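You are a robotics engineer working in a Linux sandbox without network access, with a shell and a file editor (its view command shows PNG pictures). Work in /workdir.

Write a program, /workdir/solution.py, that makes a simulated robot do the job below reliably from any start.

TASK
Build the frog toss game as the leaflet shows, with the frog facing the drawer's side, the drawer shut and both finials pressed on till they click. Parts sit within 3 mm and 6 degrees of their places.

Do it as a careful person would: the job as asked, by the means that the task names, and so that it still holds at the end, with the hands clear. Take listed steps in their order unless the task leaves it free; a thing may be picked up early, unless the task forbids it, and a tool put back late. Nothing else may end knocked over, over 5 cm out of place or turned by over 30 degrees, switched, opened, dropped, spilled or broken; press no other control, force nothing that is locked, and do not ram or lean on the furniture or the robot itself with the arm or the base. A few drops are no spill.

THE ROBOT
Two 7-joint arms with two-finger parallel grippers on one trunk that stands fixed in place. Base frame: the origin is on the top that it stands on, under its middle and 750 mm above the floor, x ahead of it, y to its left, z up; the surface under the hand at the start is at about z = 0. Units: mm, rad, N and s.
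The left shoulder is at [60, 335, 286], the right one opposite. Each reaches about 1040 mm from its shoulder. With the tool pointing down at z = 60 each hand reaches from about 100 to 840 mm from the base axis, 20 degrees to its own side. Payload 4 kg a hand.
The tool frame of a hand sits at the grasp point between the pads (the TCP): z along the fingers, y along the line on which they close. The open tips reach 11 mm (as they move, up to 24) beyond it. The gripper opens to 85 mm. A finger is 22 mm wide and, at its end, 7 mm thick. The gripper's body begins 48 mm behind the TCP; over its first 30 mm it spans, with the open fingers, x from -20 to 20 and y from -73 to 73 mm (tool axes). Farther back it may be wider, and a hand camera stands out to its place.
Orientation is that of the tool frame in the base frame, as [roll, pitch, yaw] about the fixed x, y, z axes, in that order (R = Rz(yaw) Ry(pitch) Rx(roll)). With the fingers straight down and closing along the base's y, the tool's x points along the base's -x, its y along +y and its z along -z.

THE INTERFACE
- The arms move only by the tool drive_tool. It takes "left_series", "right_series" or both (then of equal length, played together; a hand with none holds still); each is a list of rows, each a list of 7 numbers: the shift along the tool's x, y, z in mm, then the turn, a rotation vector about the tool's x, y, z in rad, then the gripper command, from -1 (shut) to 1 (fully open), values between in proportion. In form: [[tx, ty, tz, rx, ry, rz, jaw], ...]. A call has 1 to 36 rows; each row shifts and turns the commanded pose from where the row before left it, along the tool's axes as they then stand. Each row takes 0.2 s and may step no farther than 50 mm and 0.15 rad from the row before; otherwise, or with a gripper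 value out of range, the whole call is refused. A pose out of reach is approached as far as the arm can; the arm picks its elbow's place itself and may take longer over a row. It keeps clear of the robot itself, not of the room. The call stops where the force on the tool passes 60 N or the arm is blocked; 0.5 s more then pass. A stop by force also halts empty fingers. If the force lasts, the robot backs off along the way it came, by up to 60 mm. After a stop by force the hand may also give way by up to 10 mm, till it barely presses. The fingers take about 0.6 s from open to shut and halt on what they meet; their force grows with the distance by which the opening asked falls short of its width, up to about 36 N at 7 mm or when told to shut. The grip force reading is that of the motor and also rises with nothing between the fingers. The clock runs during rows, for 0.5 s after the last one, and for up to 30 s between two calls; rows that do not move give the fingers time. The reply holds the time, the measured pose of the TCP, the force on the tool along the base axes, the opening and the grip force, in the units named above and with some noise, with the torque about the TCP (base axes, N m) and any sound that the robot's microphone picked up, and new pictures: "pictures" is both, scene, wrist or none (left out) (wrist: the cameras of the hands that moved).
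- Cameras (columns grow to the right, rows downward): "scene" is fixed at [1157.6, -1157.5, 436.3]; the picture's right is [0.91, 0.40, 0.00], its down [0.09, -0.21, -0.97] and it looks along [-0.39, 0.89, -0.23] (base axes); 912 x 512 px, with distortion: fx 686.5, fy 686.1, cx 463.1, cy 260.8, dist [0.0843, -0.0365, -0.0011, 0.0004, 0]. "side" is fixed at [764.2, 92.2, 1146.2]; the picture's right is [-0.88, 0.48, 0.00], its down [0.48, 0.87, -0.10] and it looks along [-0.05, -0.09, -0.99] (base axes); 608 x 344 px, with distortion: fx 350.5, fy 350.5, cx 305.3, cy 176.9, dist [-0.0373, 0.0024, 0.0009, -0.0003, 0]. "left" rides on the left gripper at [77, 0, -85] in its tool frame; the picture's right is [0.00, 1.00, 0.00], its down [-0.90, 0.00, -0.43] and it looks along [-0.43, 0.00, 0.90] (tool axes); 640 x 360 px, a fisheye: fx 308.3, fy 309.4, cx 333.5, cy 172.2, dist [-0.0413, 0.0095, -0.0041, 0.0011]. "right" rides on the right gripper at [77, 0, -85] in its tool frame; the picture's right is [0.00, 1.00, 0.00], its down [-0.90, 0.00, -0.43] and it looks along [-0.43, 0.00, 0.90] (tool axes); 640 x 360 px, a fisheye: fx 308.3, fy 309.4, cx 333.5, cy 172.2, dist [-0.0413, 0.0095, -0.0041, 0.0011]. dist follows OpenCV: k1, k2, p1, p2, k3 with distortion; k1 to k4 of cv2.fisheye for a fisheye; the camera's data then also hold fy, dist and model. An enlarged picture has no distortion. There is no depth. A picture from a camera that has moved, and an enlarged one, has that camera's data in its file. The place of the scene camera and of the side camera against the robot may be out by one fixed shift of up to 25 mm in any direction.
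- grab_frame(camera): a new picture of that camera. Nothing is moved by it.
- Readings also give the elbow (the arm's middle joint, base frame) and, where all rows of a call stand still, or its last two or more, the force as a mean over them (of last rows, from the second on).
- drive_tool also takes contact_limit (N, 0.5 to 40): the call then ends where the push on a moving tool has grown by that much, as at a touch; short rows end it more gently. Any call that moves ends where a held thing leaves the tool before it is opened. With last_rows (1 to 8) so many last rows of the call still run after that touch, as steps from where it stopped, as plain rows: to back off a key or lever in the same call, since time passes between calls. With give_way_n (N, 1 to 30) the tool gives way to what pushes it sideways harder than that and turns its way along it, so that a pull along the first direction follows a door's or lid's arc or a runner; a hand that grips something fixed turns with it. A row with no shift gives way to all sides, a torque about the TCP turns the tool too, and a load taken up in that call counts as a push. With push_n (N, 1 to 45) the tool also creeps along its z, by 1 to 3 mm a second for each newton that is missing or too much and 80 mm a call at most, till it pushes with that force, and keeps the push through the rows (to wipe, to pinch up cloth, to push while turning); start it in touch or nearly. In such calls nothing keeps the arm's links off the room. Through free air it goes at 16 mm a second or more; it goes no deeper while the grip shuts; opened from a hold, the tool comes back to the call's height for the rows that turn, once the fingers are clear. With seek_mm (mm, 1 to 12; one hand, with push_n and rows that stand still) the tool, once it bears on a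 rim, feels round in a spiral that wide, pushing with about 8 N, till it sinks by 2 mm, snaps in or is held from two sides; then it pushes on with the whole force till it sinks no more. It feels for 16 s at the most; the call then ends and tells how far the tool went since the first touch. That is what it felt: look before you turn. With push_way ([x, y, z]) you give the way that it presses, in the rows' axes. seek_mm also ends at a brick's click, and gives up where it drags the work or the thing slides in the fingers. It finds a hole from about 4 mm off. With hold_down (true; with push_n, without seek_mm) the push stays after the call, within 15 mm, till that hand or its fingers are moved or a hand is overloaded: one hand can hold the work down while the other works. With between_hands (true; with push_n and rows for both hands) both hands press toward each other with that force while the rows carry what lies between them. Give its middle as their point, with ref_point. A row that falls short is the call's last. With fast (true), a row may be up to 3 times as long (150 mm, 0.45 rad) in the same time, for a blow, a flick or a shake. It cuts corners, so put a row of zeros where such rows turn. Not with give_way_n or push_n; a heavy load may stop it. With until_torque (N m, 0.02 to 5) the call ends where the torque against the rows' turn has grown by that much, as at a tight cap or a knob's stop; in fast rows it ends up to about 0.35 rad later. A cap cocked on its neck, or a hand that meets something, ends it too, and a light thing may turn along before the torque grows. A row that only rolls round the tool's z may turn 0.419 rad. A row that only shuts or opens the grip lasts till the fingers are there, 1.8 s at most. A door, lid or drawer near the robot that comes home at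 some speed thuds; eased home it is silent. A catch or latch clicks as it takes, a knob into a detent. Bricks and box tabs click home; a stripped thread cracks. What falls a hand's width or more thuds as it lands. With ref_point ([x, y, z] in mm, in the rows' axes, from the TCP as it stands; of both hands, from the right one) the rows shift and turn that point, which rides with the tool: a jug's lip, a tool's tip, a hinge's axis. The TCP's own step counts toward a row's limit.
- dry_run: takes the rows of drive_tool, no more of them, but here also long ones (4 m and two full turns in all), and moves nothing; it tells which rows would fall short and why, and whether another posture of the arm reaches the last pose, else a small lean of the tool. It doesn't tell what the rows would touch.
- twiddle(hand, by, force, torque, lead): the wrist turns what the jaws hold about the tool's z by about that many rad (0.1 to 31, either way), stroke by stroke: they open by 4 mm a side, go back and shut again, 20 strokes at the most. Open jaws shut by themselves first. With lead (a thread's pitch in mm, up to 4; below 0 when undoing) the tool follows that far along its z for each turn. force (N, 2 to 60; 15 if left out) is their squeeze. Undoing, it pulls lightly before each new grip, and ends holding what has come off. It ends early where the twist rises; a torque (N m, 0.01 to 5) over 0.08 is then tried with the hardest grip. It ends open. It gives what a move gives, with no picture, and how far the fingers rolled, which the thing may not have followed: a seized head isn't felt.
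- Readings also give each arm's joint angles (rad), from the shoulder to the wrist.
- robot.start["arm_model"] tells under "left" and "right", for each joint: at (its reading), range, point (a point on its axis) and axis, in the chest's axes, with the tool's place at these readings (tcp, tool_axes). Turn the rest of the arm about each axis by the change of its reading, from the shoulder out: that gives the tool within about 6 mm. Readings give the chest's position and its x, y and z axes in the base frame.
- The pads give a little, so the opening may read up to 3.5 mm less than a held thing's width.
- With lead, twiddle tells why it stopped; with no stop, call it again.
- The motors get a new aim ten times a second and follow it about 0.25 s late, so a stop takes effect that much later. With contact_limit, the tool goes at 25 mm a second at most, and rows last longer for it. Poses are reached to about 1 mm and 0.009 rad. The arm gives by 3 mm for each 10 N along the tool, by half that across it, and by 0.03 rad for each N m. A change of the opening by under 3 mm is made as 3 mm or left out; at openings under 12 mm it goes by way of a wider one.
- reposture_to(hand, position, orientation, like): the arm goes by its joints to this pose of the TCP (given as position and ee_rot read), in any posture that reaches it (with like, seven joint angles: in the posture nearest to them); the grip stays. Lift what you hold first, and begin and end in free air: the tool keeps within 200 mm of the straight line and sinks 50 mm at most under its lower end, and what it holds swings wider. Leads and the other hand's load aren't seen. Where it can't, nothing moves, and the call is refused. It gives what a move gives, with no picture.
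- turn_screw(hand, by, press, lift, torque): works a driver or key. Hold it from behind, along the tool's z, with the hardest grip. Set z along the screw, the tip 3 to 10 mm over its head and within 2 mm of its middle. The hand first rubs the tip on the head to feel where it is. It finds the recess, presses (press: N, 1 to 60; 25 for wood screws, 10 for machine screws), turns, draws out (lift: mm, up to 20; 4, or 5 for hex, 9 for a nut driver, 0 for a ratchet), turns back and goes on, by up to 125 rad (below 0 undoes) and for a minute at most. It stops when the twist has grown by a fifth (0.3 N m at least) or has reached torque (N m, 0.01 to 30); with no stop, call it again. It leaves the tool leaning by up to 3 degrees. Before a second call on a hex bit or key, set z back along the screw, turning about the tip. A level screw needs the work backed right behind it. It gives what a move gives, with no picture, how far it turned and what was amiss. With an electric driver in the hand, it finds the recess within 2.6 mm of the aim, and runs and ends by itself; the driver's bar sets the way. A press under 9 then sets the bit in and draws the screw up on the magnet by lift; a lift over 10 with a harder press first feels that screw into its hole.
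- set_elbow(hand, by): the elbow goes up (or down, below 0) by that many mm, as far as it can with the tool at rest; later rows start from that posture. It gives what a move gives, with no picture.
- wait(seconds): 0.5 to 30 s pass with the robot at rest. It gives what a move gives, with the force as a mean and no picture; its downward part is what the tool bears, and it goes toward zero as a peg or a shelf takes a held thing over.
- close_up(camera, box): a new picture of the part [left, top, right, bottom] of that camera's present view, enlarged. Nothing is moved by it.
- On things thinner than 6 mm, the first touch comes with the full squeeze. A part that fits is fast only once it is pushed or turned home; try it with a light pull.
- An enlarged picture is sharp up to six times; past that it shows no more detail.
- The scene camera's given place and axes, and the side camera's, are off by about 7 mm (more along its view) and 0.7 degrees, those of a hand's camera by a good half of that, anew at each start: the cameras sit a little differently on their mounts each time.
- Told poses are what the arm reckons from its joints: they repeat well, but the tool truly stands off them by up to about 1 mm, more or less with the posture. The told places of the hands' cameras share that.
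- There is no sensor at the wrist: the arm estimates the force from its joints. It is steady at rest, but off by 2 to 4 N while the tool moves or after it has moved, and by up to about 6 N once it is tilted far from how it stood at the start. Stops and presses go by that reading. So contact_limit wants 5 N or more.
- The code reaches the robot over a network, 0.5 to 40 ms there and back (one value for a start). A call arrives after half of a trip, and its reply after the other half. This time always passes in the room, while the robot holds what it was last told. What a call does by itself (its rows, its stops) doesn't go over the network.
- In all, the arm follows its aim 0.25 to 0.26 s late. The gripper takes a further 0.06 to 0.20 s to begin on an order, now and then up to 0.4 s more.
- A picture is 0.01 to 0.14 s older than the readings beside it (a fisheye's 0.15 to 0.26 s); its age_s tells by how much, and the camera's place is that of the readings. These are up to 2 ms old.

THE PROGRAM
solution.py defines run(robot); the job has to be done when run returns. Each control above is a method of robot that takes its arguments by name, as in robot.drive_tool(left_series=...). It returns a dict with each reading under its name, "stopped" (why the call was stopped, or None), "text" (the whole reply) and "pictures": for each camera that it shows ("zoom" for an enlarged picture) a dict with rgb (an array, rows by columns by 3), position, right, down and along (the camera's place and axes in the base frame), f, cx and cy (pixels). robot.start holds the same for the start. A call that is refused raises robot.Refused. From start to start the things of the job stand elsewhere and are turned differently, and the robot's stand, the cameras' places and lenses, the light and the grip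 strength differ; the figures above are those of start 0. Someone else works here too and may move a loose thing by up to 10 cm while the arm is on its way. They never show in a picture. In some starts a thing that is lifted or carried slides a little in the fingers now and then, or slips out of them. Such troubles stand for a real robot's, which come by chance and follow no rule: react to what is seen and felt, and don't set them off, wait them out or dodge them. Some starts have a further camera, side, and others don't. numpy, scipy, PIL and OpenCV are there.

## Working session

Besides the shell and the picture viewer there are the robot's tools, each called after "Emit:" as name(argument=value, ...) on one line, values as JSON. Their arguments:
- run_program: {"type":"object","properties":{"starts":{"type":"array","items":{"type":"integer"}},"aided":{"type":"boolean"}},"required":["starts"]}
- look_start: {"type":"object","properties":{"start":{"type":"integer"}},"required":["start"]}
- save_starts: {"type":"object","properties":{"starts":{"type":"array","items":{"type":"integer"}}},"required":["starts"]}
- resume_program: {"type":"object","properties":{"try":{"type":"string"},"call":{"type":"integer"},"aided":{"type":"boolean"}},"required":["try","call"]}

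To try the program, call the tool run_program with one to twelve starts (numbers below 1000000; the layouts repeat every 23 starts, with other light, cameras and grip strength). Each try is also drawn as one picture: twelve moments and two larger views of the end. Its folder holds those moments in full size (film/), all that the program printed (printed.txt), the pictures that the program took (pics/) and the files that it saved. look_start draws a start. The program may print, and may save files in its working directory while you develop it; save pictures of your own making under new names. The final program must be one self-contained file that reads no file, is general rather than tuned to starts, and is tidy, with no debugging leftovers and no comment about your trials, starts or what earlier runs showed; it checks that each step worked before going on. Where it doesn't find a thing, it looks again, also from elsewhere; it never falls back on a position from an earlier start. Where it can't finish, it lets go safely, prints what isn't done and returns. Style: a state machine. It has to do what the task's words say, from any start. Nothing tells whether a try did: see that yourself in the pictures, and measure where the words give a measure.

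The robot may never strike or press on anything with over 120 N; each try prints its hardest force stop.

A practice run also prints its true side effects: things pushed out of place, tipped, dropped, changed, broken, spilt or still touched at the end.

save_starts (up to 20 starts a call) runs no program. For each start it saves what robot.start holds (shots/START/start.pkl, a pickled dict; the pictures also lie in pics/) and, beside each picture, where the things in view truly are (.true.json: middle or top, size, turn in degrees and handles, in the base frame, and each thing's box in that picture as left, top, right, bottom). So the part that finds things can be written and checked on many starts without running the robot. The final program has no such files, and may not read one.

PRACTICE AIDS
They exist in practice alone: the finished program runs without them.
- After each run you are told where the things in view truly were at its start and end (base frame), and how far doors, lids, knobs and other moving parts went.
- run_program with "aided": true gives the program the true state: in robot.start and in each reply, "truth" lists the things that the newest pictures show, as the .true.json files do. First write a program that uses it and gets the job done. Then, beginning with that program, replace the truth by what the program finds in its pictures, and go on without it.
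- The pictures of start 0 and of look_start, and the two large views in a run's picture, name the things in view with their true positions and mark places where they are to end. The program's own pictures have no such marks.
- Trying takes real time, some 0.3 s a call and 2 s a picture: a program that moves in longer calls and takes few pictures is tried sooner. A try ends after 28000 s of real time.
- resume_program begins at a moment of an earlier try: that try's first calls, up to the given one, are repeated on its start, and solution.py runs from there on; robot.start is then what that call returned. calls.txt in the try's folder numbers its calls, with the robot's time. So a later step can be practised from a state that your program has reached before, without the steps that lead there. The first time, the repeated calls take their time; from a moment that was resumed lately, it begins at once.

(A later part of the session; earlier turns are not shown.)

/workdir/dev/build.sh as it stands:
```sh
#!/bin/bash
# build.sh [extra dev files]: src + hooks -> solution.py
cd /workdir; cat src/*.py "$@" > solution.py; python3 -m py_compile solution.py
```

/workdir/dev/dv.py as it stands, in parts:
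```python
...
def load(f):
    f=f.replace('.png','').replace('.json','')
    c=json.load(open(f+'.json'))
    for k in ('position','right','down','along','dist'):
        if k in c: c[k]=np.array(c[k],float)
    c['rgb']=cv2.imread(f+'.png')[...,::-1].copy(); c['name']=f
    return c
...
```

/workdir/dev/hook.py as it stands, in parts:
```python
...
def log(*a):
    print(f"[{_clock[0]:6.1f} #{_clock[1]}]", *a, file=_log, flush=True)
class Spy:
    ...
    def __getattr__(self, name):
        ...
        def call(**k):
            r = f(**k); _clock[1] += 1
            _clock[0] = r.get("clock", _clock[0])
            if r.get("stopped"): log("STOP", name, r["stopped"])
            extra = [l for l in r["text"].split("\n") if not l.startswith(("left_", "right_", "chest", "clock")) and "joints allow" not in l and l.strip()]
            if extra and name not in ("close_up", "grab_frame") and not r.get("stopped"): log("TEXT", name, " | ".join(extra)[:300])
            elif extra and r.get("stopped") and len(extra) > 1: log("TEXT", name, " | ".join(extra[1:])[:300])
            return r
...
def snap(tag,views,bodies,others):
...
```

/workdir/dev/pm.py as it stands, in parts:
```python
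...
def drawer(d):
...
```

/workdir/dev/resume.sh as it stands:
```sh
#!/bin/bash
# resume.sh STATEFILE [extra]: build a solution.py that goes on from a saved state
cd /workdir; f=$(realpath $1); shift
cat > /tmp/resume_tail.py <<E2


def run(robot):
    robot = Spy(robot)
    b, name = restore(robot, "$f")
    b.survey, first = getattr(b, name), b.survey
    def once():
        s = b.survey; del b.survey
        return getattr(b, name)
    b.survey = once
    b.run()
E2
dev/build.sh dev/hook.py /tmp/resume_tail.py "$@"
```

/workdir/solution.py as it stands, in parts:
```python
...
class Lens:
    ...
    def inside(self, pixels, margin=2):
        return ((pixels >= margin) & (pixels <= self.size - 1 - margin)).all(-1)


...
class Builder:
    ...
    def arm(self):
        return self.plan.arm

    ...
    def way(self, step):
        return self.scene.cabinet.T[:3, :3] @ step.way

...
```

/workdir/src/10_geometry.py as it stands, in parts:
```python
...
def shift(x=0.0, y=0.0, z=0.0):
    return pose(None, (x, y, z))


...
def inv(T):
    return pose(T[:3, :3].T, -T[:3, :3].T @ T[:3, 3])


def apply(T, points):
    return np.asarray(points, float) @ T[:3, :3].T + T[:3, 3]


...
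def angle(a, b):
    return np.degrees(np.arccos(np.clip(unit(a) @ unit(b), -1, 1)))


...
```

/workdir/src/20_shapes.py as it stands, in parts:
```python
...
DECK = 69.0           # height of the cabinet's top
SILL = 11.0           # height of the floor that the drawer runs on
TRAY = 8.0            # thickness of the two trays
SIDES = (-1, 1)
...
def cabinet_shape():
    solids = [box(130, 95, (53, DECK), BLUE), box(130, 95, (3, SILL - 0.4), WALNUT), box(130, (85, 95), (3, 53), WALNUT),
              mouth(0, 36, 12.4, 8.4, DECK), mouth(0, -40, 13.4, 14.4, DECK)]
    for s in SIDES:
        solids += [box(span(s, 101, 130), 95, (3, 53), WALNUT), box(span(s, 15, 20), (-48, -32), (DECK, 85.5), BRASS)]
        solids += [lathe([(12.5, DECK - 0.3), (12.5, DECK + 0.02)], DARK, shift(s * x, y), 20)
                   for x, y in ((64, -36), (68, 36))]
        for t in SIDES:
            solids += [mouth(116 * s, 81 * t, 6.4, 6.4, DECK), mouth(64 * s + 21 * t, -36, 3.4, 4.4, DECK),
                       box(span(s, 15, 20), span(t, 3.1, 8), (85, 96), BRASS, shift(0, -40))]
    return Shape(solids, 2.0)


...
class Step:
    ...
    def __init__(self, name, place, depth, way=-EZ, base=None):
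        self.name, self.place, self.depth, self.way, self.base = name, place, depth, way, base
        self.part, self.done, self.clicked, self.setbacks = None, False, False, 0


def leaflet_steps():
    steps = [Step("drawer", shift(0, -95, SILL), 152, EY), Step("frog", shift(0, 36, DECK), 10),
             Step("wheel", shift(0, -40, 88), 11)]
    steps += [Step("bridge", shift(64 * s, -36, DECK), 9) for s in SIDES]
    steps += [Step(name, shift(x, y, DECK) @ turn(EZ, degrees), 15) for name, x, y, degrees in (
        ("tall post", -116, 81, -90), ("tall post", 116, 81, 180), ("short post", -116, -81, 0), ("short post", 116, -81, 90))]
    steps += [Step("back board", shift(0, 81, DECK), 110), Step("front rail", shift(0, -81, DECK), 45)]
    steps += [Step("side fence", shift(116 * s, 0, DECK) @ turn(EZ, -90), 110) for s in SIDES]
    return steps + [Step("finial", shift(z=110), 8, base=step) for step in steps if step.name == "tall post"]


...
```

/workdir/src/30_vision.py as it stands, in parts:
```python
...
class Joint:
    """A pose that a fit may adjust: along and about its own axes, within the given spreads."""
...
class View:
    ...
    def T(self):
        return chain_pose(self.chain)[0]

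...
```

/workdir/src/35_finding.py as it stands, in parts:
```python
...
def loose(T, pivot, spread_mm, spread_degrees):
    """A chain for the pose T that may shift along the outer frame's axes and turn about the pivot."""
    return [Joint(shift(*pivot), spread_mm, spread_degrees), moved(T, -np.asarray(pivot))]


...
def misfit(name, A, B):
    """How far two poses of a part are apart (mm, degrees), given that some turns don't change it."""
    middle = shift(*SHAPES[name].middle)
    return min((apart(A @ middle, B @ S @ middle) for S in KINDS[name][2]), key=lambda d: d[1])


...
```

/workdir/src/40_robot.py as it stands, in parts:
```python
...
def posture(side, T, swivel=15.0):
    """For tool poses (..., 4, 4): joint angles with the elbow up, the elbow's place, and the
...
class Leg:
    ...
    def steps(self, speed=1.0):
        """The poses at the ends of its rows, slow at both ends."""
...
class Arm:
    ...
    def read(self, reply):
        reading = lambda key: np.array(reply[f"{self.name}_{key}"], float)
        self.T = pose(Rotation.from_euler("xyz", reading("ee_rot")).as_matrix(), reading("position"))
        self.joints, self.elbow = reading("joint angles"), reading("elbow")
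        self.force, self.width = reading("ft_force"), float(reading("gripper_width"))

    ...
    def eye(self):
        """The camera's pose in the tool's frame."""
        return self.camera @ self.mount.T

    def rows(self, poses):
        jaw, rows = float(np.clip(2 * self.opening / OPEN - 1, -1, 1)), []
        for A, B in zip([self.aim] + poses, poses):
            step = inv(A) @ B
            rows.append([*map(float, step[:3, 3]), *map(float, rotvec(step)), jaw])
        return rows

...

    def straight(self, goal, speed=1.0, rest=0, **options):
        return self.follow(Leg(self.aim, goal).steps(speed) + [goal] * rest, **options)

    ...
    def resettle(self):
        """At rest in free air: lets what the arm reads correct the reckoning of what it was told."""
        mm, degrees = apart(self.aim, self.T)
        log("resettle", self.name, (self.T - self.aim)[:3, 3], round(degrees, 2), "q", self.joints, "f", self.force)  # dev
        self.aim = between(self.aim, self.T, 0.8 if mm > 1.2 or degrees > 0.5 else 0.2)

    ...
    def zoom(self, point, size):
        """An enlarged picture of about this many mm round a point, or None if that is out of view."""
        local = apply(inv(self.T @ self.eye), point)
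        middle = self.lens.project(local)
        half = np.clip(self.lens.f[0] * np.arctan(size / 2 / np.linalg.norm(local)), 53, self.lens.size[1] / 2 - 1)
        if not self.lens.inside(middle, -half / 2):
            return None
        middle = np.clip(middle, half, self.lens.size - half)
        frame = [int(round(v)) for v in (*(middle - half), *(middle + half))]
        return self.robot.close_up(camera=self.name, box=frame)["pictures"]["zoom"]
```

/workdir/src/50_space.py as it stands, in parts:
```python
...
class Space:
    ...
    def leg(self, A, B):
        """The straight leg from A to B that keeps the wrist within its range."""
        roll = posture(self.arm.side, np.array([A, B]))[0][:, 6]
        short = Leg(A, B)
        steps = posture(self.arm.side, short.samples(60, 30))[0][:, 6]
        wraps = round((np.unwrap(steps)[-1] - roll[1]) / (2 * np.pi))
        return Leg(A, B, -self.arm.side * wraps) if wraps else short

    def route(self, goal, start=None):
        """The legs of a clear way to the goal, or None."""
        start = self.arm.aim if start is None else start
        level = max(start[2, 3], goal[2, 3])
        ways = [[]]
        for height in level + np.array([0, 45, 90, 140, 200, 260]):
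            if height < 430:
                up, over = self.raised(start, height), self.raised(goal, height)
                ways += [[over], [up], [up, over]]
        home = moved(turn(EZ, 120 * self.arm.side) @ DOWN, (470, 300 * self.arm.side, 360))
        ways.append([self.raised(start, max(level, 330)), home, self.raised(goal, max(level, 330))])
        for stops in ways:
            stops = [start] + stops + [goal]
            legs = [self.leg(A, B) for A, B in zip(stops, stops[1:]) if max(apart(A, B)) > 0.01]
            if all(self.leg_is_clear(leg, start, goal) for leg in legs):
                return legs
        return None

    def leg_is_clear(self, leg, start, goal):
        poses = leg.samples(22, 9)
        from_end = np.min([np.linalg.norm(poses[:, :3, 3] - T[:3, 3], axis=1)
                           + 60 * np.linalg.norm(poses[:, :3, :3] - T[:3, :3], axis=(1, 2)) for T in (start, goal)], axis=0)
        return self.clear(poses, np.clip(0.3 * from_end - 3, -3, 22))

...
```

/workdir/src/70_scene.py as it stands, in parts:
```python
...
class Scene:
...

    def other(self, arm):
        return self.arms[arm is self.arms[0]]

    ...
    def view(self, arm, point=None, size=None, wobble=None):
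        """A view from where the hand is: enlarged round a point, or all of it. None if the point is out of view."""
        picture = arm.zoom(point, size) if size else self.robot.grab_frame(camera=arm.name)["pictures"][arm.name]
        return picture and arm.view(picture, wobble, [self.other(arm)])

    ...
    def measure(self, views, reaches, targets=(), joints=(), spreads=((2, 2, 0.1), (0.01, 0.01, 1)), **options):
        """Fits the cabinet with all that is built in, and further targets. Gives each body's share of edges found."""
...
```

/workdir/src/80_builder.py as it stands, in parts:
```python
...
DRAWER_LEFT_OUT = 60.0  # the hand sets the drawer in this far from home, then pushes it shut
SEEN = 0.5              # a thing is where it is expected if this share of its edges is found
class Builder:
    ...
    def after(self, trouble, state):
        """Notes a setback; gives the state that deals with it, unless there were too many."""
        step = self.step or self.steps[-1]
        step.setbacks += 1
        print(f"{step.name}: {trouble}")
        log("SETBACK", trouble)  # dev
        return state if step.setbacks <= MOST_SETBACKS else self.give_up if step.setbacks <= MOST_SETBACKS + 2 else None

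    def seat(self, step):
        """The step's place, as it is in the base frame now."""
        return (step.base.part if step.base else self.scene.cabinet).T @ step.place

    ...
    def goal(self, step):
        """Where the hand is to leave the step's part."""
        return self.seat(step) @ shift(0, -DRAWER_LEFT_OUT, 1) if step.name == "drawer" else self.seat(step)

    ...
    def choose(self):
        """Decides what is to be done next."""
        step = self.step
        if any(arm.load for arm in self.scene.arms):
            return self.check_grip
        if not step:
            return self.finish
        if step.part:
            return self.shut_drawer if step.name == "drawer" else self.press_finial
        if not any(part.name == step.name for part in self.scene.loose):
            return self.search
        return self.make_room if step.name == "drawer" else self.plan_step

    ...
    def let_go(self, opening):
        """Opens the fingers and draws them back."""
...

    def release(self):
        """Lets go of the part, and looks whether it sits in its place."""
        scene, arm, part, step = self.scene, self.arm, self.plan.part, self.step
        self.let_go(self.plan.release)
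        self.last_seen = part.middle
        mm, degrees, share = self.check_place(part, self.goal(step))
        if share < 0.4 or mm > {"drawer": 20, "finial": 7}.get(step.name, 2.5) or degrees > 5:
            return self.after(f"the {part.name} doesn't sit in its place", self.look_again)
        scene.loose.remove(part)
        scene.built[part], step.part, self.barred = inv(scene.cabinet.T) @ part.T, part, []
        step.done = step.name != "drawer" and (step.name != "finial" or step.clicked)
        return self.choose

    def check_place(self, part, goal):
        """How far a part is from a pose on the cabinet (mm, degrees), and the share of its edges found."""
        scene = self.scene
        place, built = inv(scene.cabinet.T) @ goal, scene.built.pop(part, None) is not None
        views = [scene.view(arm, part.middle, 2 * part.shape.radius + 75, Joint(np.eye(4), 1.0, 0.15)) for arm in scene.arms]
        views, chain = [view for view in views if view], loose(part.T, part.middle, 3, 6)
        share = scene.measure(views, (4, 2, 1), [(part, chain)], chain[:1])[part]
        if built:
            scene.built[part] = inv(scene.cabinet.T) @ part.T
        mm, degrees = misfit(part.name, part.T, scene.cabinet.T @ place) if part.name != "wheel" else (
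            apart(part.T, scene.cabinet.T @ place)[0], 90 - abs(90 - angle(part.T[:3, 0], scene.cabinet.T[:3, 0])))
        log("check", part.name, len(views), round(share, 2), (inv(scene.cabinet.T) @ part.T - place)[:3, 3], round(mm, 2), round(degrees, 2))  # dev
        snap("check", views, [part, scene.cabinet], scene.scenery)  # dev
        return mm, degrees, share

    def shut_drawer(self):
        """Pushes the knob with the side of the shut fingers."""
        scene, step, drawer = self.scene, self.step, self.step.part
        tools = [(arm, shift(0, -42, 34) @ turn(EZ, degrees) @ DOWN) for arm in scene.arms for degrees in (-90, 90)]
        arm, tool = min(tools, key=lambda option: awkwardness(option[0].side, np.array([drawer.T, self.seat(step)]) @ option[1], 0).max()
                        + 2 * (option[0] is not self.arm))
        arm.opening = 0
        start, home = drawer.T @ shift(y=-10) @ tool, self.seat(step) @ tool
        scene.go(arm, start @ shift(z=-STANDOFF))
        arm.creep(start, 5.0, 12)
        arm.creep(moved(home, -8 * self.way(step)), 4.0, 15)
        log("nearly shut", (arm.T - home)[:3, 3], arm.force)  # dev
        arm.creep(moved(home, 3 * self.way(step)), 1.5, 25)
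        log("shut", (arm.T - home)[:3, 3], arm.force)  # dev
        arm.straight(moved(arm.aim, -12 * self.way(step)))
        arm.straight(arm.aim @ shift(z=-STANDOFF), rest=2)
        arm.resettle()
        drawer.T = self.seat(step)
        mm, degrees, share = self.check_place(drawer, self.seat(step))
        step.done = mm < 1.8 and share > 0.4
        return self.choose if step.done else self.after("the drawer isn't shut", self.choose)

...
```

```bash
cd /workdir; python3 - <<'EOF'
p='/workdir/src/20_shapes.py'; s=open(p).read()
s=s.replace("SILL = 11.0 ","SILL = 10.0 ").replace("(3, SILL - 0.4)","(3, SILL)")
open(p,'w').write(s)
p='/workdir/src/40_robot.py'; s=open(p).read()
s=s.replace('''        return self.robot.close_up(camera=self.name, box=frame)["pictures"]["zoom"]
''','''        picture = self.robot.close_up(camera=self.name, box=frame)["pictures"]["zoom"]
        log("zoom", frame, picture["f"], picture["cx"], picture["cy"], picture["rgb"].shape)  # dev
        return picture
''')
open(p,'w').write(s)
p='/workdir/src/80_builder.py'; s=open(p).read()
a=s.index("    def release(self):"); b=s.index("    def shut_drawer(self):")
s=s[:a]+'''    def release(self):
        """Lets go of the part, and looks whether it sits in its place."""
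        scene, part = self.scene, self.plan.part
        self.let_go(self.plan.release)
        self.last_seen = part.middle
        scene.build_in(part)
        if self.look_at(part) > SEEN and self.step.takes(part, self.goal(self.step)):
            return self.accept(part)
        scene.take_out(part)
        return self.after(f"the {part.name} doesn't sit in its place", self.look_again)

    def accept(self, part):
        step = self.step
        step.part, self.barred = part, []
        step.done = step.name != "drawer" and (step.name != "finial" or step.clicked)
        return self.choose

    def look_at(self, part):
        """Measures a built-in part from where the hands are. Gives the share of its edges found."""
        scene = self.scene
        views = [scene.view(arm, part.middle, 2 * part.shape.radius + 75, Joint(np.eye(4), 1.0, 0.15)) for arm in scene.arms]
        views = [view for view in views if view]
        share = scene.measure(views, (4, 2, 1))[part]
        log("check", part.name, len(views), round(share, 2), (inv(self.seat(self.step)) @ part.T)[:3, 3], np.array(misfit(part.name, part.T, self.seat(self.step))))  # dev
        snap("check", views, [part, scene.cabinet], scene.scenery)  # dev
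        return share

'''+s[b:]
s=s.replace('''        drawer.T = self.seat(step)
        mm, degrees, share = self.check_place(drawer, self.seat(step))
        step.done = mm < 1.8 and share > 0.4
''','''        scene.built[drawer] = step.place
        step.done = self.look_at(drawer) > SEEN and misfit("drawer", drawer.T, self.seat(step))[0] < 1.8
''')
s=s.replace("shift(0, -DRAWER_LEFT_OUT, 1)","shift(0, -DRAWER_LEFT_OUT, 1.5)")
s=s.replace('''        if not any(part.name == step.name for part in self.scene.loose):
            return self.search
''','''        parts = [part for part in self.scene.loose if part.name == step.name]
        if not parts:
            return self.search
        for part in parts:
            if step.takes(part, self.goal(step)):
                self.scene.build_in(part)
                return self.accept(part)
''')
open(p,'w').write(s)
p='/workdir/src/70_scene.py'; s=open(p).read()
s=s.replace('''    def other(self, arm):''','''    def build_in(self, part):
        self.loose.remove(part)
        self.built[part] = inv(self.cabinet.T) @ part.T

    def take_out(self, part):
        del self.built[part]
        self.loose.append(part)

    def other(self, arm):''')
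open(p,'w').write(s)
p='/workdir/src/20_shapes.py'; s=open(p).read()
s=s.replace('''        self.part, self.done, self.clicked, self.setbacks = None, False, False, 0
''','''        self.part, self.done, self.clicked, self.setbacks = None, False, False, 0

    def takes(self, part, goal):
        """Whether the part is at its goal, but for the push that a drawer or a finial still needs."""
        offset = apply(inv(goal), part.T[:3, 3])
        outward = -offset @ self.way
        offset += self.way * np.clip(outward, *{"drawer": (-60, 25), "finial": (0, 5)}.get(self.name, (0, 0)))
        degrees = misfit(self.name, part.T, goal)[1]
        if self.name in ("wheel", "finial"):
            axis = 0 if self.name == "wheel" else 2
            degrees = min(angle(part.T[:3, axis], s * goal[:3, axis]) for s in (SIDES if axis == 0 else (1,)))
        return np.linalg.norm(offset) < 2.6 and degrees < (9 if self.name == "finial" else 5)
''')
open(p,'w').write(s)
EOF
ls runs/019_start2/states; dev/build.sh dev/hook.py
```

```text
0059_choose.pkl
0061_grasp.pkl
0074_choose.pkl
0077_grasp.pkl
0082_carry.pkl
0084_line_up.pkl
0099_choose.pkl
0107_choose.pkl
0115_choose.pkl
0122_choose.pkl
0129_choose.pkl
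0136_choose.pkl
0143_choose.pkl
0150_choose.pkl
0157_choose.pkl
0164_choose.pkl
0171_choose.pkl
0178_finish.pkl
```

Emit:
run_program(starts=[2])

```text
start 2: the program ran to its end; ended at 420 s after 244 calls; force stops 0; side effects: sapo bridge0 is still touched; picture: runs/020_start2/film.png
truly, at the start (base frame, mm): frog game cabinet middle [461.0, 22.0, 48.0], turned 10.0 degrees; short post middle [441.0, 352.0, 38.0], turned 83.0 degrees; short post middle [480.0, 284.0, 38.0], turned -78.0 degrees; tall post middle [575.0, 225.0, 77.0], turned 90.0 degrees; tall post middle [640.0, 224.0, 77.0], turned 90.0 degrees; back board middle [552.0, 420.0, 61.0], turned 180.0 degrees; front rail middle [552.0, 378.0, 23.0], turned 180.0 degrees; side fence middle [586.0, 336.0, 58.0], turned 180.0 degrees; side fence middle [586.0, 294.0, 58.0], turned 180.0 degrees; brass bridge middle [644.0, -415.0, 27.0], turned 133.0 degrees; brass bridge middle [635.0, -332.0, 31.0], turned -67.0 degrees; brass frog middle [631.0, -196.0, 37.0], turned 17.0 degrees; paddle wheel middle [529.0, -271.0, 30.0], turned 88.0 degrees; token drawer middle [418.0, -297.0, 30.0], turned 88.0 degrees; finial middle [586.0, -432.0, 20.0], turned -162.0 degrees; finial middle [634.0, -281.0, 20.0], turned 85.0 degrees
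truly, at the end (base frame, mm): frog game cabinet middle [460.0, 0.0, 48.0], turned -20.0 degrees; short post middle [441.0, 352.0, 38.0], turned 83.0 degrees; short post middle [480.0, 284.0, 38.0], turned -78.0 degrees; tall post middle [575.0, 225.0, 77.0], turned 90.0 degrees; tall post middle [640.0, 224.0, 77.0], turned 90.0 degrees; back board middle [552.0, 420.0, 61.0], turned 180.0 degrees; front rail middle [552.0, 378.0, 23.0], turned 180.0 degrees; side fence middle [586.0, 336.0, 58.0], turned 180.0 degrees; side fence middle [586.0, 294.0, 58.0], turned 180.0 degrees; brass bridge middle [448.0, -482.0, 307.0], turned -140.0 degrees; brass bridge middle [388.0, -12.0, 82.0], turned 160.0 degrees; brass frog middle [471.0, 31.0, 88.0], turned -20.0 degrees; paddle wheel middle [447.0, -38.0, 88.0], turned -20.0 degrees; token drawer middle [448.0, -33.0, 32.0], turned -20.0 degrees; finial middle [586.0, -432.0, 20.0], turned -162.0 degrees; finial middle [634.0, -281.0, 20.0], turned 85.0 degrees
bridge: the left arm was stopped on its way: None
bridge: the left arm was stopped on its way: None
bridge: the left arm was stopped on its way: None
bridge: the left arm was stopped on its way: None
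bridge: the left arm was stopped on its way: None
bridge: the left arm was stopped on its way: None
bridge: the left arm was stopped on its way: None
bridge: the left arm was stopped on its way: None
bridge: the left arm was stopped on its way: None
bridge: the left arm was stopped on its way: None
bridge: the left arm was stopped on its way: None
Not done: bridge, tall post, tall post, short post, short post, back board, front rail, side fence, side fence, finial, finial
```

```bash
cd /workdir; cat > dev/lg.sh <<'EOF'
#!/bin/bash
# lg.sh RUNPREFIX FROMCALL TOCALL [extra exclude regex]
f=$(ls -d /workdir/runs/$1*|head -1)/log.txt
awk -v a=$2 -v b=$3 '{match($0,/#[0-9]+/); n=substr($0,RSTART+1,RLENGTH-1)+0; if(n>=a&&n<=b) print}' $f | grep -Ev "resettle|\] zoom|STATE (choose|grasp|lift|check_grip|insert|release|line_up|carry|approach|plan_step)${4:+|$4}" | sed -E 's/ +/ /g; s/\[ /[/g; s/ \]/]/g; s/np.int64//g; s/array//g' | cut -c1-${W:-220}
EOF
chmod +x dev/lg.sh; dev/lg.sh 020 100 215; grep "\] zoom" runs/020_start2/log.txt | awk '{print}' | sed -E 's/.*zoom//' | awk '{ if ($5<420) print }' | head -30
```

```text
[186.2 #102] nearly shut [-2.5 -7.84 0.21] [0.1 0.9 1.6]
[188.3 #103] shut [-0.1 -1.34 -0.19] [-1.9 -4.3 3.8]
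[190.6 #107] check drawer 2 0.89 [0.32 -0.11 0.09] [0.41 0.25]
[190.6 #107] plan ('right', 'frog', ([0., -12., 30.]), (34), 50, 50, 'lean', 1, 0) 0.0 506 1
[193.3 #109] standoff frog 0.87 [-0.08 -0.37 -0.3] 0.2
[199.1 #112] grasp True 33.5 34 [-0.2 0.31 -0.72] [0. 0.2 0.5]
[201.8 #114] grip frog 1 [0.88] [0.88] [0.09 0.02 0.02 -0.48 -1.3 0.29] wob [0. 0. 0.] aim [0.66 -0.39 -0.08]
[213.1 #117] watch [0.88 0.32 -0.34] [0.94 -0.33 -0.01]
[213.1 #119] grip frog 2 [0.76] [0.76 0.91 0.88] [-0.22 0.09 0.31 0.28 -0.62 0.84] wob [0.04 -0.1 -0.05] [0.13 -0.2 0.15] aim [0.28 -0.61 -0.12]
[213.1 #119] line up [-0.04 0.45 -15.71] 0.98
[215.3 #122] grip frog 2 [0.78] [0.77 0.86 0.] [-0.46 -0.04 0.24 0.01 0.05 0.87] wob [-0.03 -0.11 -0.31] [-0.1 -0.47 -0.11] aim [0.13 -0.52 0.1]
[215.3 #122] line up [-0.44 0.46 -0.6] 0.91
[216.9 #123] entry [0.28 -0.67 0.45] [-1.1 0.6 -0.2]
[219.2 #124] entered [-0.22 -0.47 1.05] [0. 1. 0.3]
[219.9 #125] inserted [-0.12 -0.17 0.85] [0.1 1.4 2.5]
[219.9 #127] grip frog 2 [0.78] [0.79 0.88 0.] [-0.5 0.07 0.31 0.26 -1.17 0.8] wob [-0. -0.09 -0.67] [-0.07 -0.44 -0.23] aim [-0.12 -0.17 1.85]
[219.9 #127] short 0.97 [0.02 -0.61 0.97] 0.98
[225.0 #132] check frog 2 0.76 [-0.18 -0.6 0.68] [0.79 0.9]
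[225.0 #132] plan ('right', 'wheel', ([0., 0., 10.]), (3), 14, 19, 'lean', 9, 0) 0.8 329 1
[228.1 #134] standoff wheel 0.61 [0.82 -1.6 -0.56] 3.7
[233.2 #137] grasp True 2.8 3 [-0.21 -0. -0.83] [0.8 -0.6 2.1]
[235.9 #139] grip wheel 1 [0.94] [0.94] [0.42 -0.07 -1.09 0.23 1.39 0.06] wob [0. 0. 0.] aim [0.19 -1.17 0.83]
[246.4 #142] watch [-0.37 -0.65 -0.66] [-0.33 -0.94 0.01]
[246.4 #144] grip wheel 2 [0.87] [0.87 0.86 0.82 0.75] [1.2 0.01 -2.7 -0.13 2.37 0.07] wob [-0.07 0.05 -0.3] [0.03 -0.21 0.4] aim [-0.23 -0.36 0.06]
[246.4 #144] line up [-0.03 0.99 -17.97] 1.19
[248.8 #147] grip wheel 2 [0.88] [0.88 0.88 0.8 0.76] [1.18 -0.03 -2.58 -0.35 2.42 0.01] wob [-0.05 0.08 0.27] [0.12 -0.27 -0.04] aim [-0.57 -0.23 0.76]
[248.8 #147] line up [0.52 0.18 -0.06] 0.5
[250.3 #148] entry [-0.18 -0.71 0.36] [0.9 1. 0.7]
[252.6 #149] entered [-0.08 -0.5 1.36] [-1.2 1.2 1.]
[253.3 #150] inserted [0.12 -0.7 0.46] [-1.8 1.6 2.1]
[253.3 #152] grip wheel 2 [0.89] [0.9 0.89 0.84 0.79] [1.23 -0.04 -2.47 -0.37 2.39 0.06] wob [-0.06 -0.03 -0.05] [0.14 0.03 -0.01] aim [0.12 -0.7 1.46]
[253.3 #152] short 0.67 [0.27 -0.18 0.67] 0.15
[257.9 #157] check wheel 2 0.91 [0.43 -0.5 0.77] [1.01 14.41]
[257.9 #157] plan ('right', 'bridge', ([0., 0., 34.]), (12), 28, 28, 'lean', 0, 0) 0.0 3032 1
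[263.1 #159] standoff bridge 0.96 [0.24 0.01 -0.21] 0.9
[268.1 #162] grasp True 12.0 12 [0.13 0.12 -0.68] [-0.3 1.8 0.2]
[270.8 #164] grip bridge 1 [0.95] [0.95] [-0.5 0. 0.69 -0.3 1.1 -0.12] wob [0. 0. 0.] aim [-0.23 -0.33 0.98]
[281.7 #167] watch [-0.66 -0.56 -0.49] [-0.34 -0.94 -0.]
[281.7 #169] grip bridge 2 [0.79] [0.79 0.87 0.87 0.71 0.92] [0.65 0.02 -0.1 -0.37 -0.12 -0.19] wob [-0.09 -0.09 0.03] [0.34 0.14 0.04] aim [-0.14 0.02 -0.35]
[281.7 #169] line up [0.12 0.19 -16.31] 1.54
[284.2 #172] grip bridge 2 [0.75] [0.76 0.84 0.87 0.74 0.93] [0.75 0.04 -0.1 -0.4 -0.43 -0.19] wob [-0.17 -0. -0.03] [0.42 -0.04 -0.37] aim [0.64 -0.04 0.01]
[284.2 #172] line up [-0.37 0.07 -0.08] 0.33
[285.9 #173] entry [0.28 0.05 -0.22] [-1.5 2.7 1.9]
[288.2 #174] entered [0.28 -0.05 1.18] [-3.7 0.2 2.6]
[288.9 #175] inserted [0.28 -0.05 0.18] [-3.9 0.6 2.5]
[288.9 #177] grip bridge 2 [0.82] [0.8 0.9 0.87 0.81 0.93] [0.8 0.04 0.03 -0.34 -0.57 -0.19] wob [-0.14 -0.01 0.03] [0.4 0.01 -0.29] aim [0.28 -0.05 1.18]
[288.9 #177] short -0.01 [0.12 0. -0.01] 0.46
[293.7 #182] check bridge 2 0.8 [0.27 0.03 -0.17] [0.42 0.54]
[293.7 #182] plan ('right', 'bridge', ([0., 0., 34.]), (12), 28, 28, 'lean', 1, 10) 0.15 1544 1
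[297.4 #184] standoff bridge 0.95 [-0.32 0.02 -0.74] 0.9
[302.7 #187] grasp True 12.0 12 [0.33 -0.88 -1.05] [0.5 -1.2 3.6]
[305.4 #189] grip bridge 1 [0.95] [0.95] [-0.45 -0.03 1.16 -0.61 0.49 -0.03] wob [0. 0. 0.] aim [1.07 0.16 0.05]
[316.0 #192] TEXT drive_tool left hand out of reach, approached as far as the arm can: row 9 (row 9: joint 6 at its end (1 is at the shoulder); short by 7.0 mm and 0.017 rad)
[316.0 #192] SETBACK the left arm was stopped on its way: None
[316.0 #192] STATE recover bridge
[318.7 #194] grip bridge 1 [0.75] [0.75] [-1.43 -0. 1.48 -0.72 2.31 -0.19] wob [0. 0. 0.] aim [0.4 -0.16 0.08]
[325.5 #197] TEXT drive_tool left hand out of reach, approached as far as the arm can: row 9 (row 9: joint 6 at its end (1 is at the shoulder); short by 7.0 mm and 0.017 rad)
[325.5 #197] SETBACK the left arm was stopped on its way: None
[325.5 #197] STATE recover bridge
[328.2 #199] grip bridge 1 [0.73] [0.73] [-2.41 -0.07 0.2 -0.85 8.5 0.04] wob [0. 0. 0.] aim [-0.16 0.16 0.16]
[335.0 #202] TEXT drive_tool left hand out of reach, approached as far as the arm can: row 9 (row 9: joint 6 at its end (1 is at the shoulder); short by 6.0 mm and 0.017 rad)
[335.0 #202] SETBACK the left arm was stopped on its way: None
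[335.0 #202] STATE recover bridge
[337.5 #204] grip bridge 1 [0.75] [0.75] [-0.53 -0.06 1.03 -0.65 0.9 0.02] wob [0. 0. 0.] aim [0. 0. 0.32]
[344.2 #207] TEXT drive_tool left hand out of reach, approached as far as the arm can: row 9 (row 9: joint 6 at its end (1 is at the shoulder); short by 6.0 mm and 0.017 rad)
[344.2 #207] SETBACK the left arm was stopped on its way: None
[344.2 #207] STATE recover bridge
[346.9 #209] grip bridge 1 [0.75] [0.75] [-2.67 0.04 1.12 -0.65 6.84 -0.29] wob [0. 0. 0.] aim [-0.24 -0.08 0.08]
[353.6 #212] TEXT drive_tool left hand out of reach, approached as far as the arm can: row 9 (row 9: joint 6 at its end (1 is at the shoulder); short by 7.0 mm and 0.017 rad)
[353.6 #212] SETBACK the left arm was stopped on its way: None
[353.6 #212] STATE recover bridge
[356.1 #214] grip bridge 1 [0.75] [0.75] [-0.63 -0.08 1.04 -0.59 1.1 0.08] wob [0. 0. 0.] aim [0. 0.48 0.4]
 [351, 0, 640, 289] 223.9 159.8 479.9 (640, 640, 3)
 [60, 0, 348, 288] 380.3 619.4 399.8 (640, 640, 3)
 [14, 0, 303, 289] 149.2 319.8 319.8 (640, 640, 3)
 [315, 0, 607, 292] 377.0 25.6 394.3 (640, 640, 3)
 [23, 2, 313, 292] 149.2 319.8 319.8 (640, 640, 3)
 [190, 2, 548, 360] 369.7 235.3 297.3 (640, 640, 3)
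 [151, 0, 509, 358] 397.8 328.6 303.1 (640, 640, 3)
 [0, 0, 255, 255] 149.2 319.8 319.8 (640, 640, 3)
 [152, 0, 510, 358] 397.9 326.0 303.2 (640, 640, 3)
 [0, 0, 252, 252] 149.2 319.8 319.8 (640, 640, 3)
 [151, 0, 509, 358] 397.8 328.6 303.1 (640, 640, 3)
 [45, 31, 300, 286] 402.3 683.7 359.9 (640, 640, 3)
 [39, 24, 295, 280] 376.7 687.3 377.7 (640, 640, 3)
 [153, 0, 511, 358] 397.9 323.6 303.2 (640, 640, 3)
 [39, 23, 295, 279] 375.6 687.2 380.5 (640, 640, 3)
 [152, 0, 510, 358] 397.9 326.0 303.2 (640, 640, 3)
 [13, 54, 239, 280] 149.2 319.8 319.8 (640, 640, 3)
 [32, 41, 255, 263] 400.6 744.5 378.1 (640, 640, 3)
 [36, 39, 258, 261] 412.5 743.4 384.2 (640, 640, 3)
 [427, 0, 640, 213] 270.1 60.6 579.1 (640, 640, 3)
 [413, 0, 621, 207] 275.9 48.2 591.5 (640, 640, 3)
```

```bash
cd /workdir; sed -n '/#189\]/,/#197\]/p' runs/020_start2/log.txt | cut -c1-220; sed -n 188,197p runs/020_start2/calls.txt; python3 - <<'EOF'
import pickle,numpy as np
d=pickle.load(open('/workdir/shots/0/start.pkl','rb'))
for j in d['arm_model']['left']['joints'] if 'joints' in d['arm_model']['left'] else d['arm_model']['left']: print(j)
EOF
```

```text
[ 305.4 #189] zoom [190, 66, 473, 349] 550.3 325.4 228.4 (640, 640, 3)
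[ 305.4 #189] grip bridge 1 [0.95] [0.95] [-0.45 -0.03  1.16 -0.61  0.49 -0.03] wob [0. 0. 0.] aim [1.07 0.16 0.05]
[ 305.4 #189] STATE carry bridge
[ 308.6 #190] resettle left [ 0.5  0.2 -0.2] 0.29 q [ 0.32  0.34  0.98  1.48 -0.29  1.48  1.36] f [ 0.3 -1.4  0.2]
[ 312.1 #191] resettle right [1.52 0.67 0.01] 0.28 q [ 1.04  0.66  0.67  1.61 -0.36  0.9  -0.64] f [ 1.3  0.4 -0.7]
[ 316.0 #192] TEXT drive_tool left hand out of reach, approached as far as the arm can: row 9 (row 9: joint 6 at its end (1 is at the shoulder); short by 7.0 mm and 0.017 rad)
[ 316.0 #192] SETBACK the left arm was stopped on its way: None
[ 316.0 #192] STATE recover bridge
[ 316.0 #192] resettle left [0. 0. 0.] 0.0 q [ 0.01  0.92 -0.71  0.6   0.05  2.06 -0.31] f [-1.  -0.7 -1.4]
[ 318.7 #193] resettle right [ 0.5 -0.2  0.1] 0.0 q [ 1.05  0.61  0.7   1.55 -0.31  1.   -0.67] f [ 0.7  1.5 -1.4]
[ 318.7 #193] STATE check_grip bridge
[ 318.7 #194] zoom [193, 71, 472, 350] 558.7 322.6 220.4 (640, 640, 3)
[ 318.7 #194] grip bridge 1 [0.75] [0.75] [-1.43 -0.    1.48 -0.72  2.31 -0.19] wob [0. 0. 0.] aim [ 0.4  -0.16  0.08]
[ 318.7 #194] STATE carry bridge
[ 321.5 #195] resettle left [-1.3 -0.5  0.1] 0.21 q [-0.95  0.35 -0.83  1.44  0.26  1.46  0.81] f [ 0.2  0.5 -0.9]
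[ 323.0 #196] resettle right [0.63 0.25 0.11] 0.27 q [ 1.    0.66  0.65  1.59 -0.37  0.92 -0.62] f [ 0.2 -0.9  2.1]
[ 325.5 #197] TEXT drive_tool left hand out of reach, approached as far as the arm can: row 9 (row 9: joint 6 at its end (1 is at the shoulder); short by 7.0 mm and 0.017 rad)
188 305.4 s drive_tool
189 305.4 s close_up
190 308.6 s drive_tool
191 312.1 s drive_tool
192 316.0 s drive_tool
193 318.7 s drive_tool
194 318.7 s close_up
195 321.5 s drive_tool
196 323.0 s drive_tool
197 325.5 s drive_tool
at
range
point
axis
slides
tcp
tool_axes
```

```bash
cd /workdir; python3 - <<'EOF'
p='/workdir/src/40_robot.py'; s=open(p).read()
s=s.replace('''        if not self.lens.inside(middle, -half / 2):
            return None
        middle = np.clip(middle, half, self.lens.size - half)
''','''        rim = np.array([66, 0])     # the fisheye's corners can't be enlarged
        if not self.lens.inside(middle, rim - half / 2):
            return None
        middle = np.clip(middle, rim + half, self.lens.size - rim - half)
''')
s=s.replace('''    def straight(self, goal''','''    def can_follow(self, legs):
        """Asks the robot whether its joints allow this way."""
        poses = [T for leg in legs for T in leg.steps()]
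        if not poses:
            return True
        reply = self.robot.dry_run(**{f"{self.name}_series": self.rows(poses[::-(len(poses) // 36 + 1)][::-1])})
        log("dry", {k: str(v)[:150] for k, v in reply.items()})  # dev
        return "short" not in reply["text"]

    def straight(self, goal''')
s=s.replace('''"q", self.joints, "f", self.force)''','''"q", self.joints, "elbow", (self.elbow - posture(self.side, self.T)[1]).round())''')
open(p,'w').write(s)
p='/workdir/src/50_space.py'; s=open(p).read()
s=s.replace('''    def route(self, goal, start=None):
        """The legs of a clear way to the goal, or None."""
        start = self.arm.aim if start is None else start
''','''    def route(self, goal):
        """The legs of a clear way to the goal, or None."""
        start = self.arm.aim
''')
s=s.replace("if all(self.leg_is_clear(leg, start, goal) for leg in legs):","if all(self.leg_is_clear(leg, start, goal) for leg in legs) and self.arm.can_follow(legs):")
open(p,'w').write(s)
p='/workdir/dev/hook.py'; s=open(p).read()
s=s.replace('("close_up", "grab_frame")','("close_up", "grab_frame", "dry_run")')
open(p,'w').write(s)
EOF
dev/resume.sh runs/020_start2/states/0189_carry.pkl; tail -15 solution.py
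```

```text
    class U(_pickle.Unpickler):
        def persistent_load(self,p): return robot if p[0]=='robot' else SHAPES[p[1]] if p[0]=='shape' else globals()[p[1]]
    b,name,c=U(open(path,'rb')).load(); _clock[:]=c
    return b,name


def run(robot):
    robot = Spy(robot)
    b, name = restore(robot, "/workdir/runs/020_start2/states/0189_carry.pkl")
    b.survey, first = getattr(b, name), b.survey
    def once():
        s = b.survey; del b.survey
        return getattr(b, name)
    b.survey = once
    b.run()
```

Emit:
resume_program(try="020_start2", call=189)

```text
start 2: the program ran to its end; ended at 869 s after 484 calls; force stops 0; side effects: sapo finial2 is still touched; picture: runs/021_start2/film.png
truly, at the start (base frame, mm): frog game cabinet middle [461.0, 22.0, 48.0], turned 10.0 degrees; short post middle [441.0, 352.0, 38.0], turned 83.0 degrees; short post middle [480.0, 284.0, 38.0], turned -78.0 degrees; tall post middle [575.0, 225.0, 77.0], turned 90.0 degrees; tall post middle [640.0, 224.0, 77.0], turned 90.0 degrees; back board middle [552.0, 420.0, 61.0], turned 180.0 degrees; front rail middle [552.0, 378.0, 23.0], turned 180.0 degrees; side fence middle [586.0, 336.0, 58.0], turned 180.0 degrees; side fence middle [586.0, 294.0, 58.0], turned 180.0 degrees; brass bridge middle [644.0, -415.0, 27.0], turned 133.0 degrees; brass bridge middle [635.0, -332.0, 31.0], turned -67.0 degrees; brass frog middle [631.0, -196.0, 37.0], turned 17.0 degrees; paddle wheel middle [529.0, -271.0, 30.0], turned 88.0 degrees; token drawer middle [418.0, -297.0, 30.0], turned 88.0 degrees; finial middle [586.0, -432.0, 20.0], turned -162.0 degrees; finial middle [634.0, -281.0, 20.0], turned 85.0 degrees
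truly, at the end (base frame, mm): frog game cabinet middle [460.0, 0.0, 48.0], turned -20.0 degrees; short post middle [324.0, -37.0, 83.0], turned -20.0 degrees; short post middle [542.0, -116.0, 83.0], turned 70.0 degrees; tall post middle [457.0, 484.0, 250.0], turned -126.0 degrees; tall post middle [378.0, 116.0, 120.0], turned -110.0 degrees; back board middle [485.0, 72.0, 121.0], turned -22.0 degrees; front rail middle [433.0, -77.0, 83.0], turned 160.0 degrees; side fence middle [351.0, 39.0, 118.0], turned 71.0 degrees; side fence middle [577.0, -43.0, 118.0], turned 63.0 degrees; brass bridge middle [508.0, -56.0, 82.0], turned 160.0 degrees; brass bridge middle [388.0, -12.0, 82.0], turned 160.0 degrees; brass frog middle [471.0, 31.0, 88.0], turned -20.0 degrees; paddle wheel middle [447.0, -38.0, 88.0], turned -20.0 degrees; token drawer middle [448.0, -34.0, 32.0], turned -20.0 degrees; finial middle [448.0, 480.0, 320.0], turned -111.0 degrees; finial middle [378.0, 116.0, 190.0], turned -109.0 degrees
front rail: the front rail doesn't sit in its place
finial: the finial doesn't sit in its place
finial: the finial doesn't sit in its place
finial: the finial didn't go in
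finial: the finial didn't go in
finial: the finial didn't go in
finial: the finial didn't go in
finial: the finial didn't go in
finial: the finial didn't go in
finial: the finial didn't go in
finial: the finial didn't go in
finial: the finial didn't go in
finial: the finial didn't go in
Not done: finial
```

```bash
cd /workdir; grep "\] dry" runs/021_start2/log.txt | sed 's/.*\] dry//' | cut -c1-200 | sort | uniq -c | sort -rn | head -5;  W=200 dev/lg.sh 021 189 440 "\] dry|\] grip|line up|watch|entered|standoff|grasp True"
```

```text
     58  {'stopped': 'None', 'text': 'every row is in reach', 'every row is in reach': '', 'pictures': '{}'}
      2  {'stopped': 'None', 'text': 'left hand would fall short: row 9 (row 9: joint 6 at its end (1 is at the shoulder); short by 7.0 mm and 0.017 rad; another posture of the arm reaches', 'left hand would 
      1  {'stopped': 'None', 'text': 'left hand would fall short: row 15 (row 15: joint 6 at its end (1 is at the shoulder); short by 6.0 mm and 0.035 rad; another posture of the arm reach', 'left hand would 
[305.4 #189] STATE once bridge
[319.9 #206] entry [0.19 -0.31 -0.29] [1.1 -0.3 1.9]
[322.9 #208] inserted [0.09 -0.01 0.01] [-1. 1.3 4.8]
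[322.9 #210] short -0.21 [-0.24 0. -0.21] 0.75
[327.9 #215] check bridge 2 0.75 [0.17 -0.08 -0.24] [0.45 0.83]
[327.9 #215] plan ('left', 'tall post', ([0, 0, 98]), (22), 38, 38, 'lean', 1, 0) 0.21 3768 1
[358.7 #235] entry [0.41 -0.2 0.09] [0.1 -0.3 -0.2]
[361.7 #237] inserted [0.41 -0.49 -0.01] [0.2 0.7 3.8]
[361.7 #239] short -0.98 [0.29 0.26 -0.98] 0.36
[366.6 #244] check tall post 2 0.9 [0.3 0.27 -0.28] [0.54 0.18]
[366.6 #244] plan ('left', 'tall post', ([0, 0, 98]), (22), 38, 38, 'lean', 0, 0) 0.0 1608 1
[391.0 #264] entry [0.36 -0.44 0.62] [0.2 -0.6 -0.3]
[394.0 #266] inserted [-0.14 0.16 0.32] [1.3 0.2 1.2]
[394.0 #268] short 0.29 [-0.26 0.25 0.29] 0.19
[398.9 #273] check tall post 2 0.96 [-0.24 0.42 0.19] [0.39 0.22]
[398.9 #273] plan ('left', 'short post', ([0, 0, 33]), (22), 38, 38, 'lean', 0, 0) 0.08 3385 2
[424.6 #291] entry [-0.16 0.16 -0.26] [0.6 -0.6 -0.5]
[428.0 #293] inserted [-0.15 -0.24 0.34] [1.2 -0.6 2.2]
[428.0 #295] short 0.6 [-0.18 -0.14 0.6] 0.43
[432.6 #300] check short post 2 0.93 [-0.29 -0.1 0.34] [0.41 0.37]
[432.6 #300] plan ('left', 'short post', ([0, 0, 33]), (22), 38, 38, 'lean', 0, 0) 1.31 1674 1
[464.2 #320] entry [-1.41 0.1 -0.15] [0.2 0.4 -0.1]
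[467.6 #322] inserted [-0.7 -0.1 -0.15] [1.9 0.6 0.5]
[467.6 #324] short 0.14 [-0.23 0.54 0.14] 0.27
[472.8 #329] check short post 2 0.95 [-0.33 0.52 0.11] [0.56 0.28]
[472.8 #329] plan ('left', 'back board', ([0., 0., 98.]), (6), 22, 22, 'lean', 10, 10) 2.47 186 1
[500.6 #347] entry [0.1 -0.11 0.64] [-0.2 -0.2 -0.5]
[510.0 #349] inserted [0.66 1.18 0.84] [-0.2 -2.6 1.4]
[510.0 #351] short 0.26 [-0.55 1.19 0.26] 0.11
[515.5 #356] check back board 2 0.78 [-0.55 1.17 0.16] [1.19 0.12]
[515.5 #356] plan ('left', 'front rail', ([-80., 0., 22.]), (6), 22, 22, 'lean', 1, 0) 2.0 458 1
[543.8 #374] entry [-0.47 0.08 0.66] [0.6 0. -0.7]
[549.2 #376] inserted [-0.64 0.37 0.26] [0.2 -1.5 0.7]
[549.2 #378] short 0.34 [3.95 0.38 0.34] 0.23
[554.4 #383] check front rail 2 0.75 [3.82 0.27 -0.03] [3.86 0.18]
[554.4 #383] SETBACK the front rail doesn't sit in its place
[554.4 #383] STATE look_again front rail
[566.8 #394] look again front rail 0.78 [1.27 0.07]
[566.8 #394] plan ('left', 'side fence', ([0., 0., 62.]), (6), 22, 22, 'lean', 0, 0) 0.0 337 1
[593.2 #414] entry [-0.2 -0.57 -0.14] [0.9 -0.9 0.2]
[602.9 #416] inserted [0.67 0.11 0.46] [1.1 1.1 4.1]
[602.9 #418] short 0.41 [-1.78 -0.04 0.41] 0.78
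[608.6 #423] check side fence 2 0.88 [-1.74 0.08 0.6] [2.04 0.36]
[608.6 #423] plan ('left', 'side fence', ([0., 0., 62.]), (6), 22, 22, 'lean', 0, 0) 0.0 168 1
```

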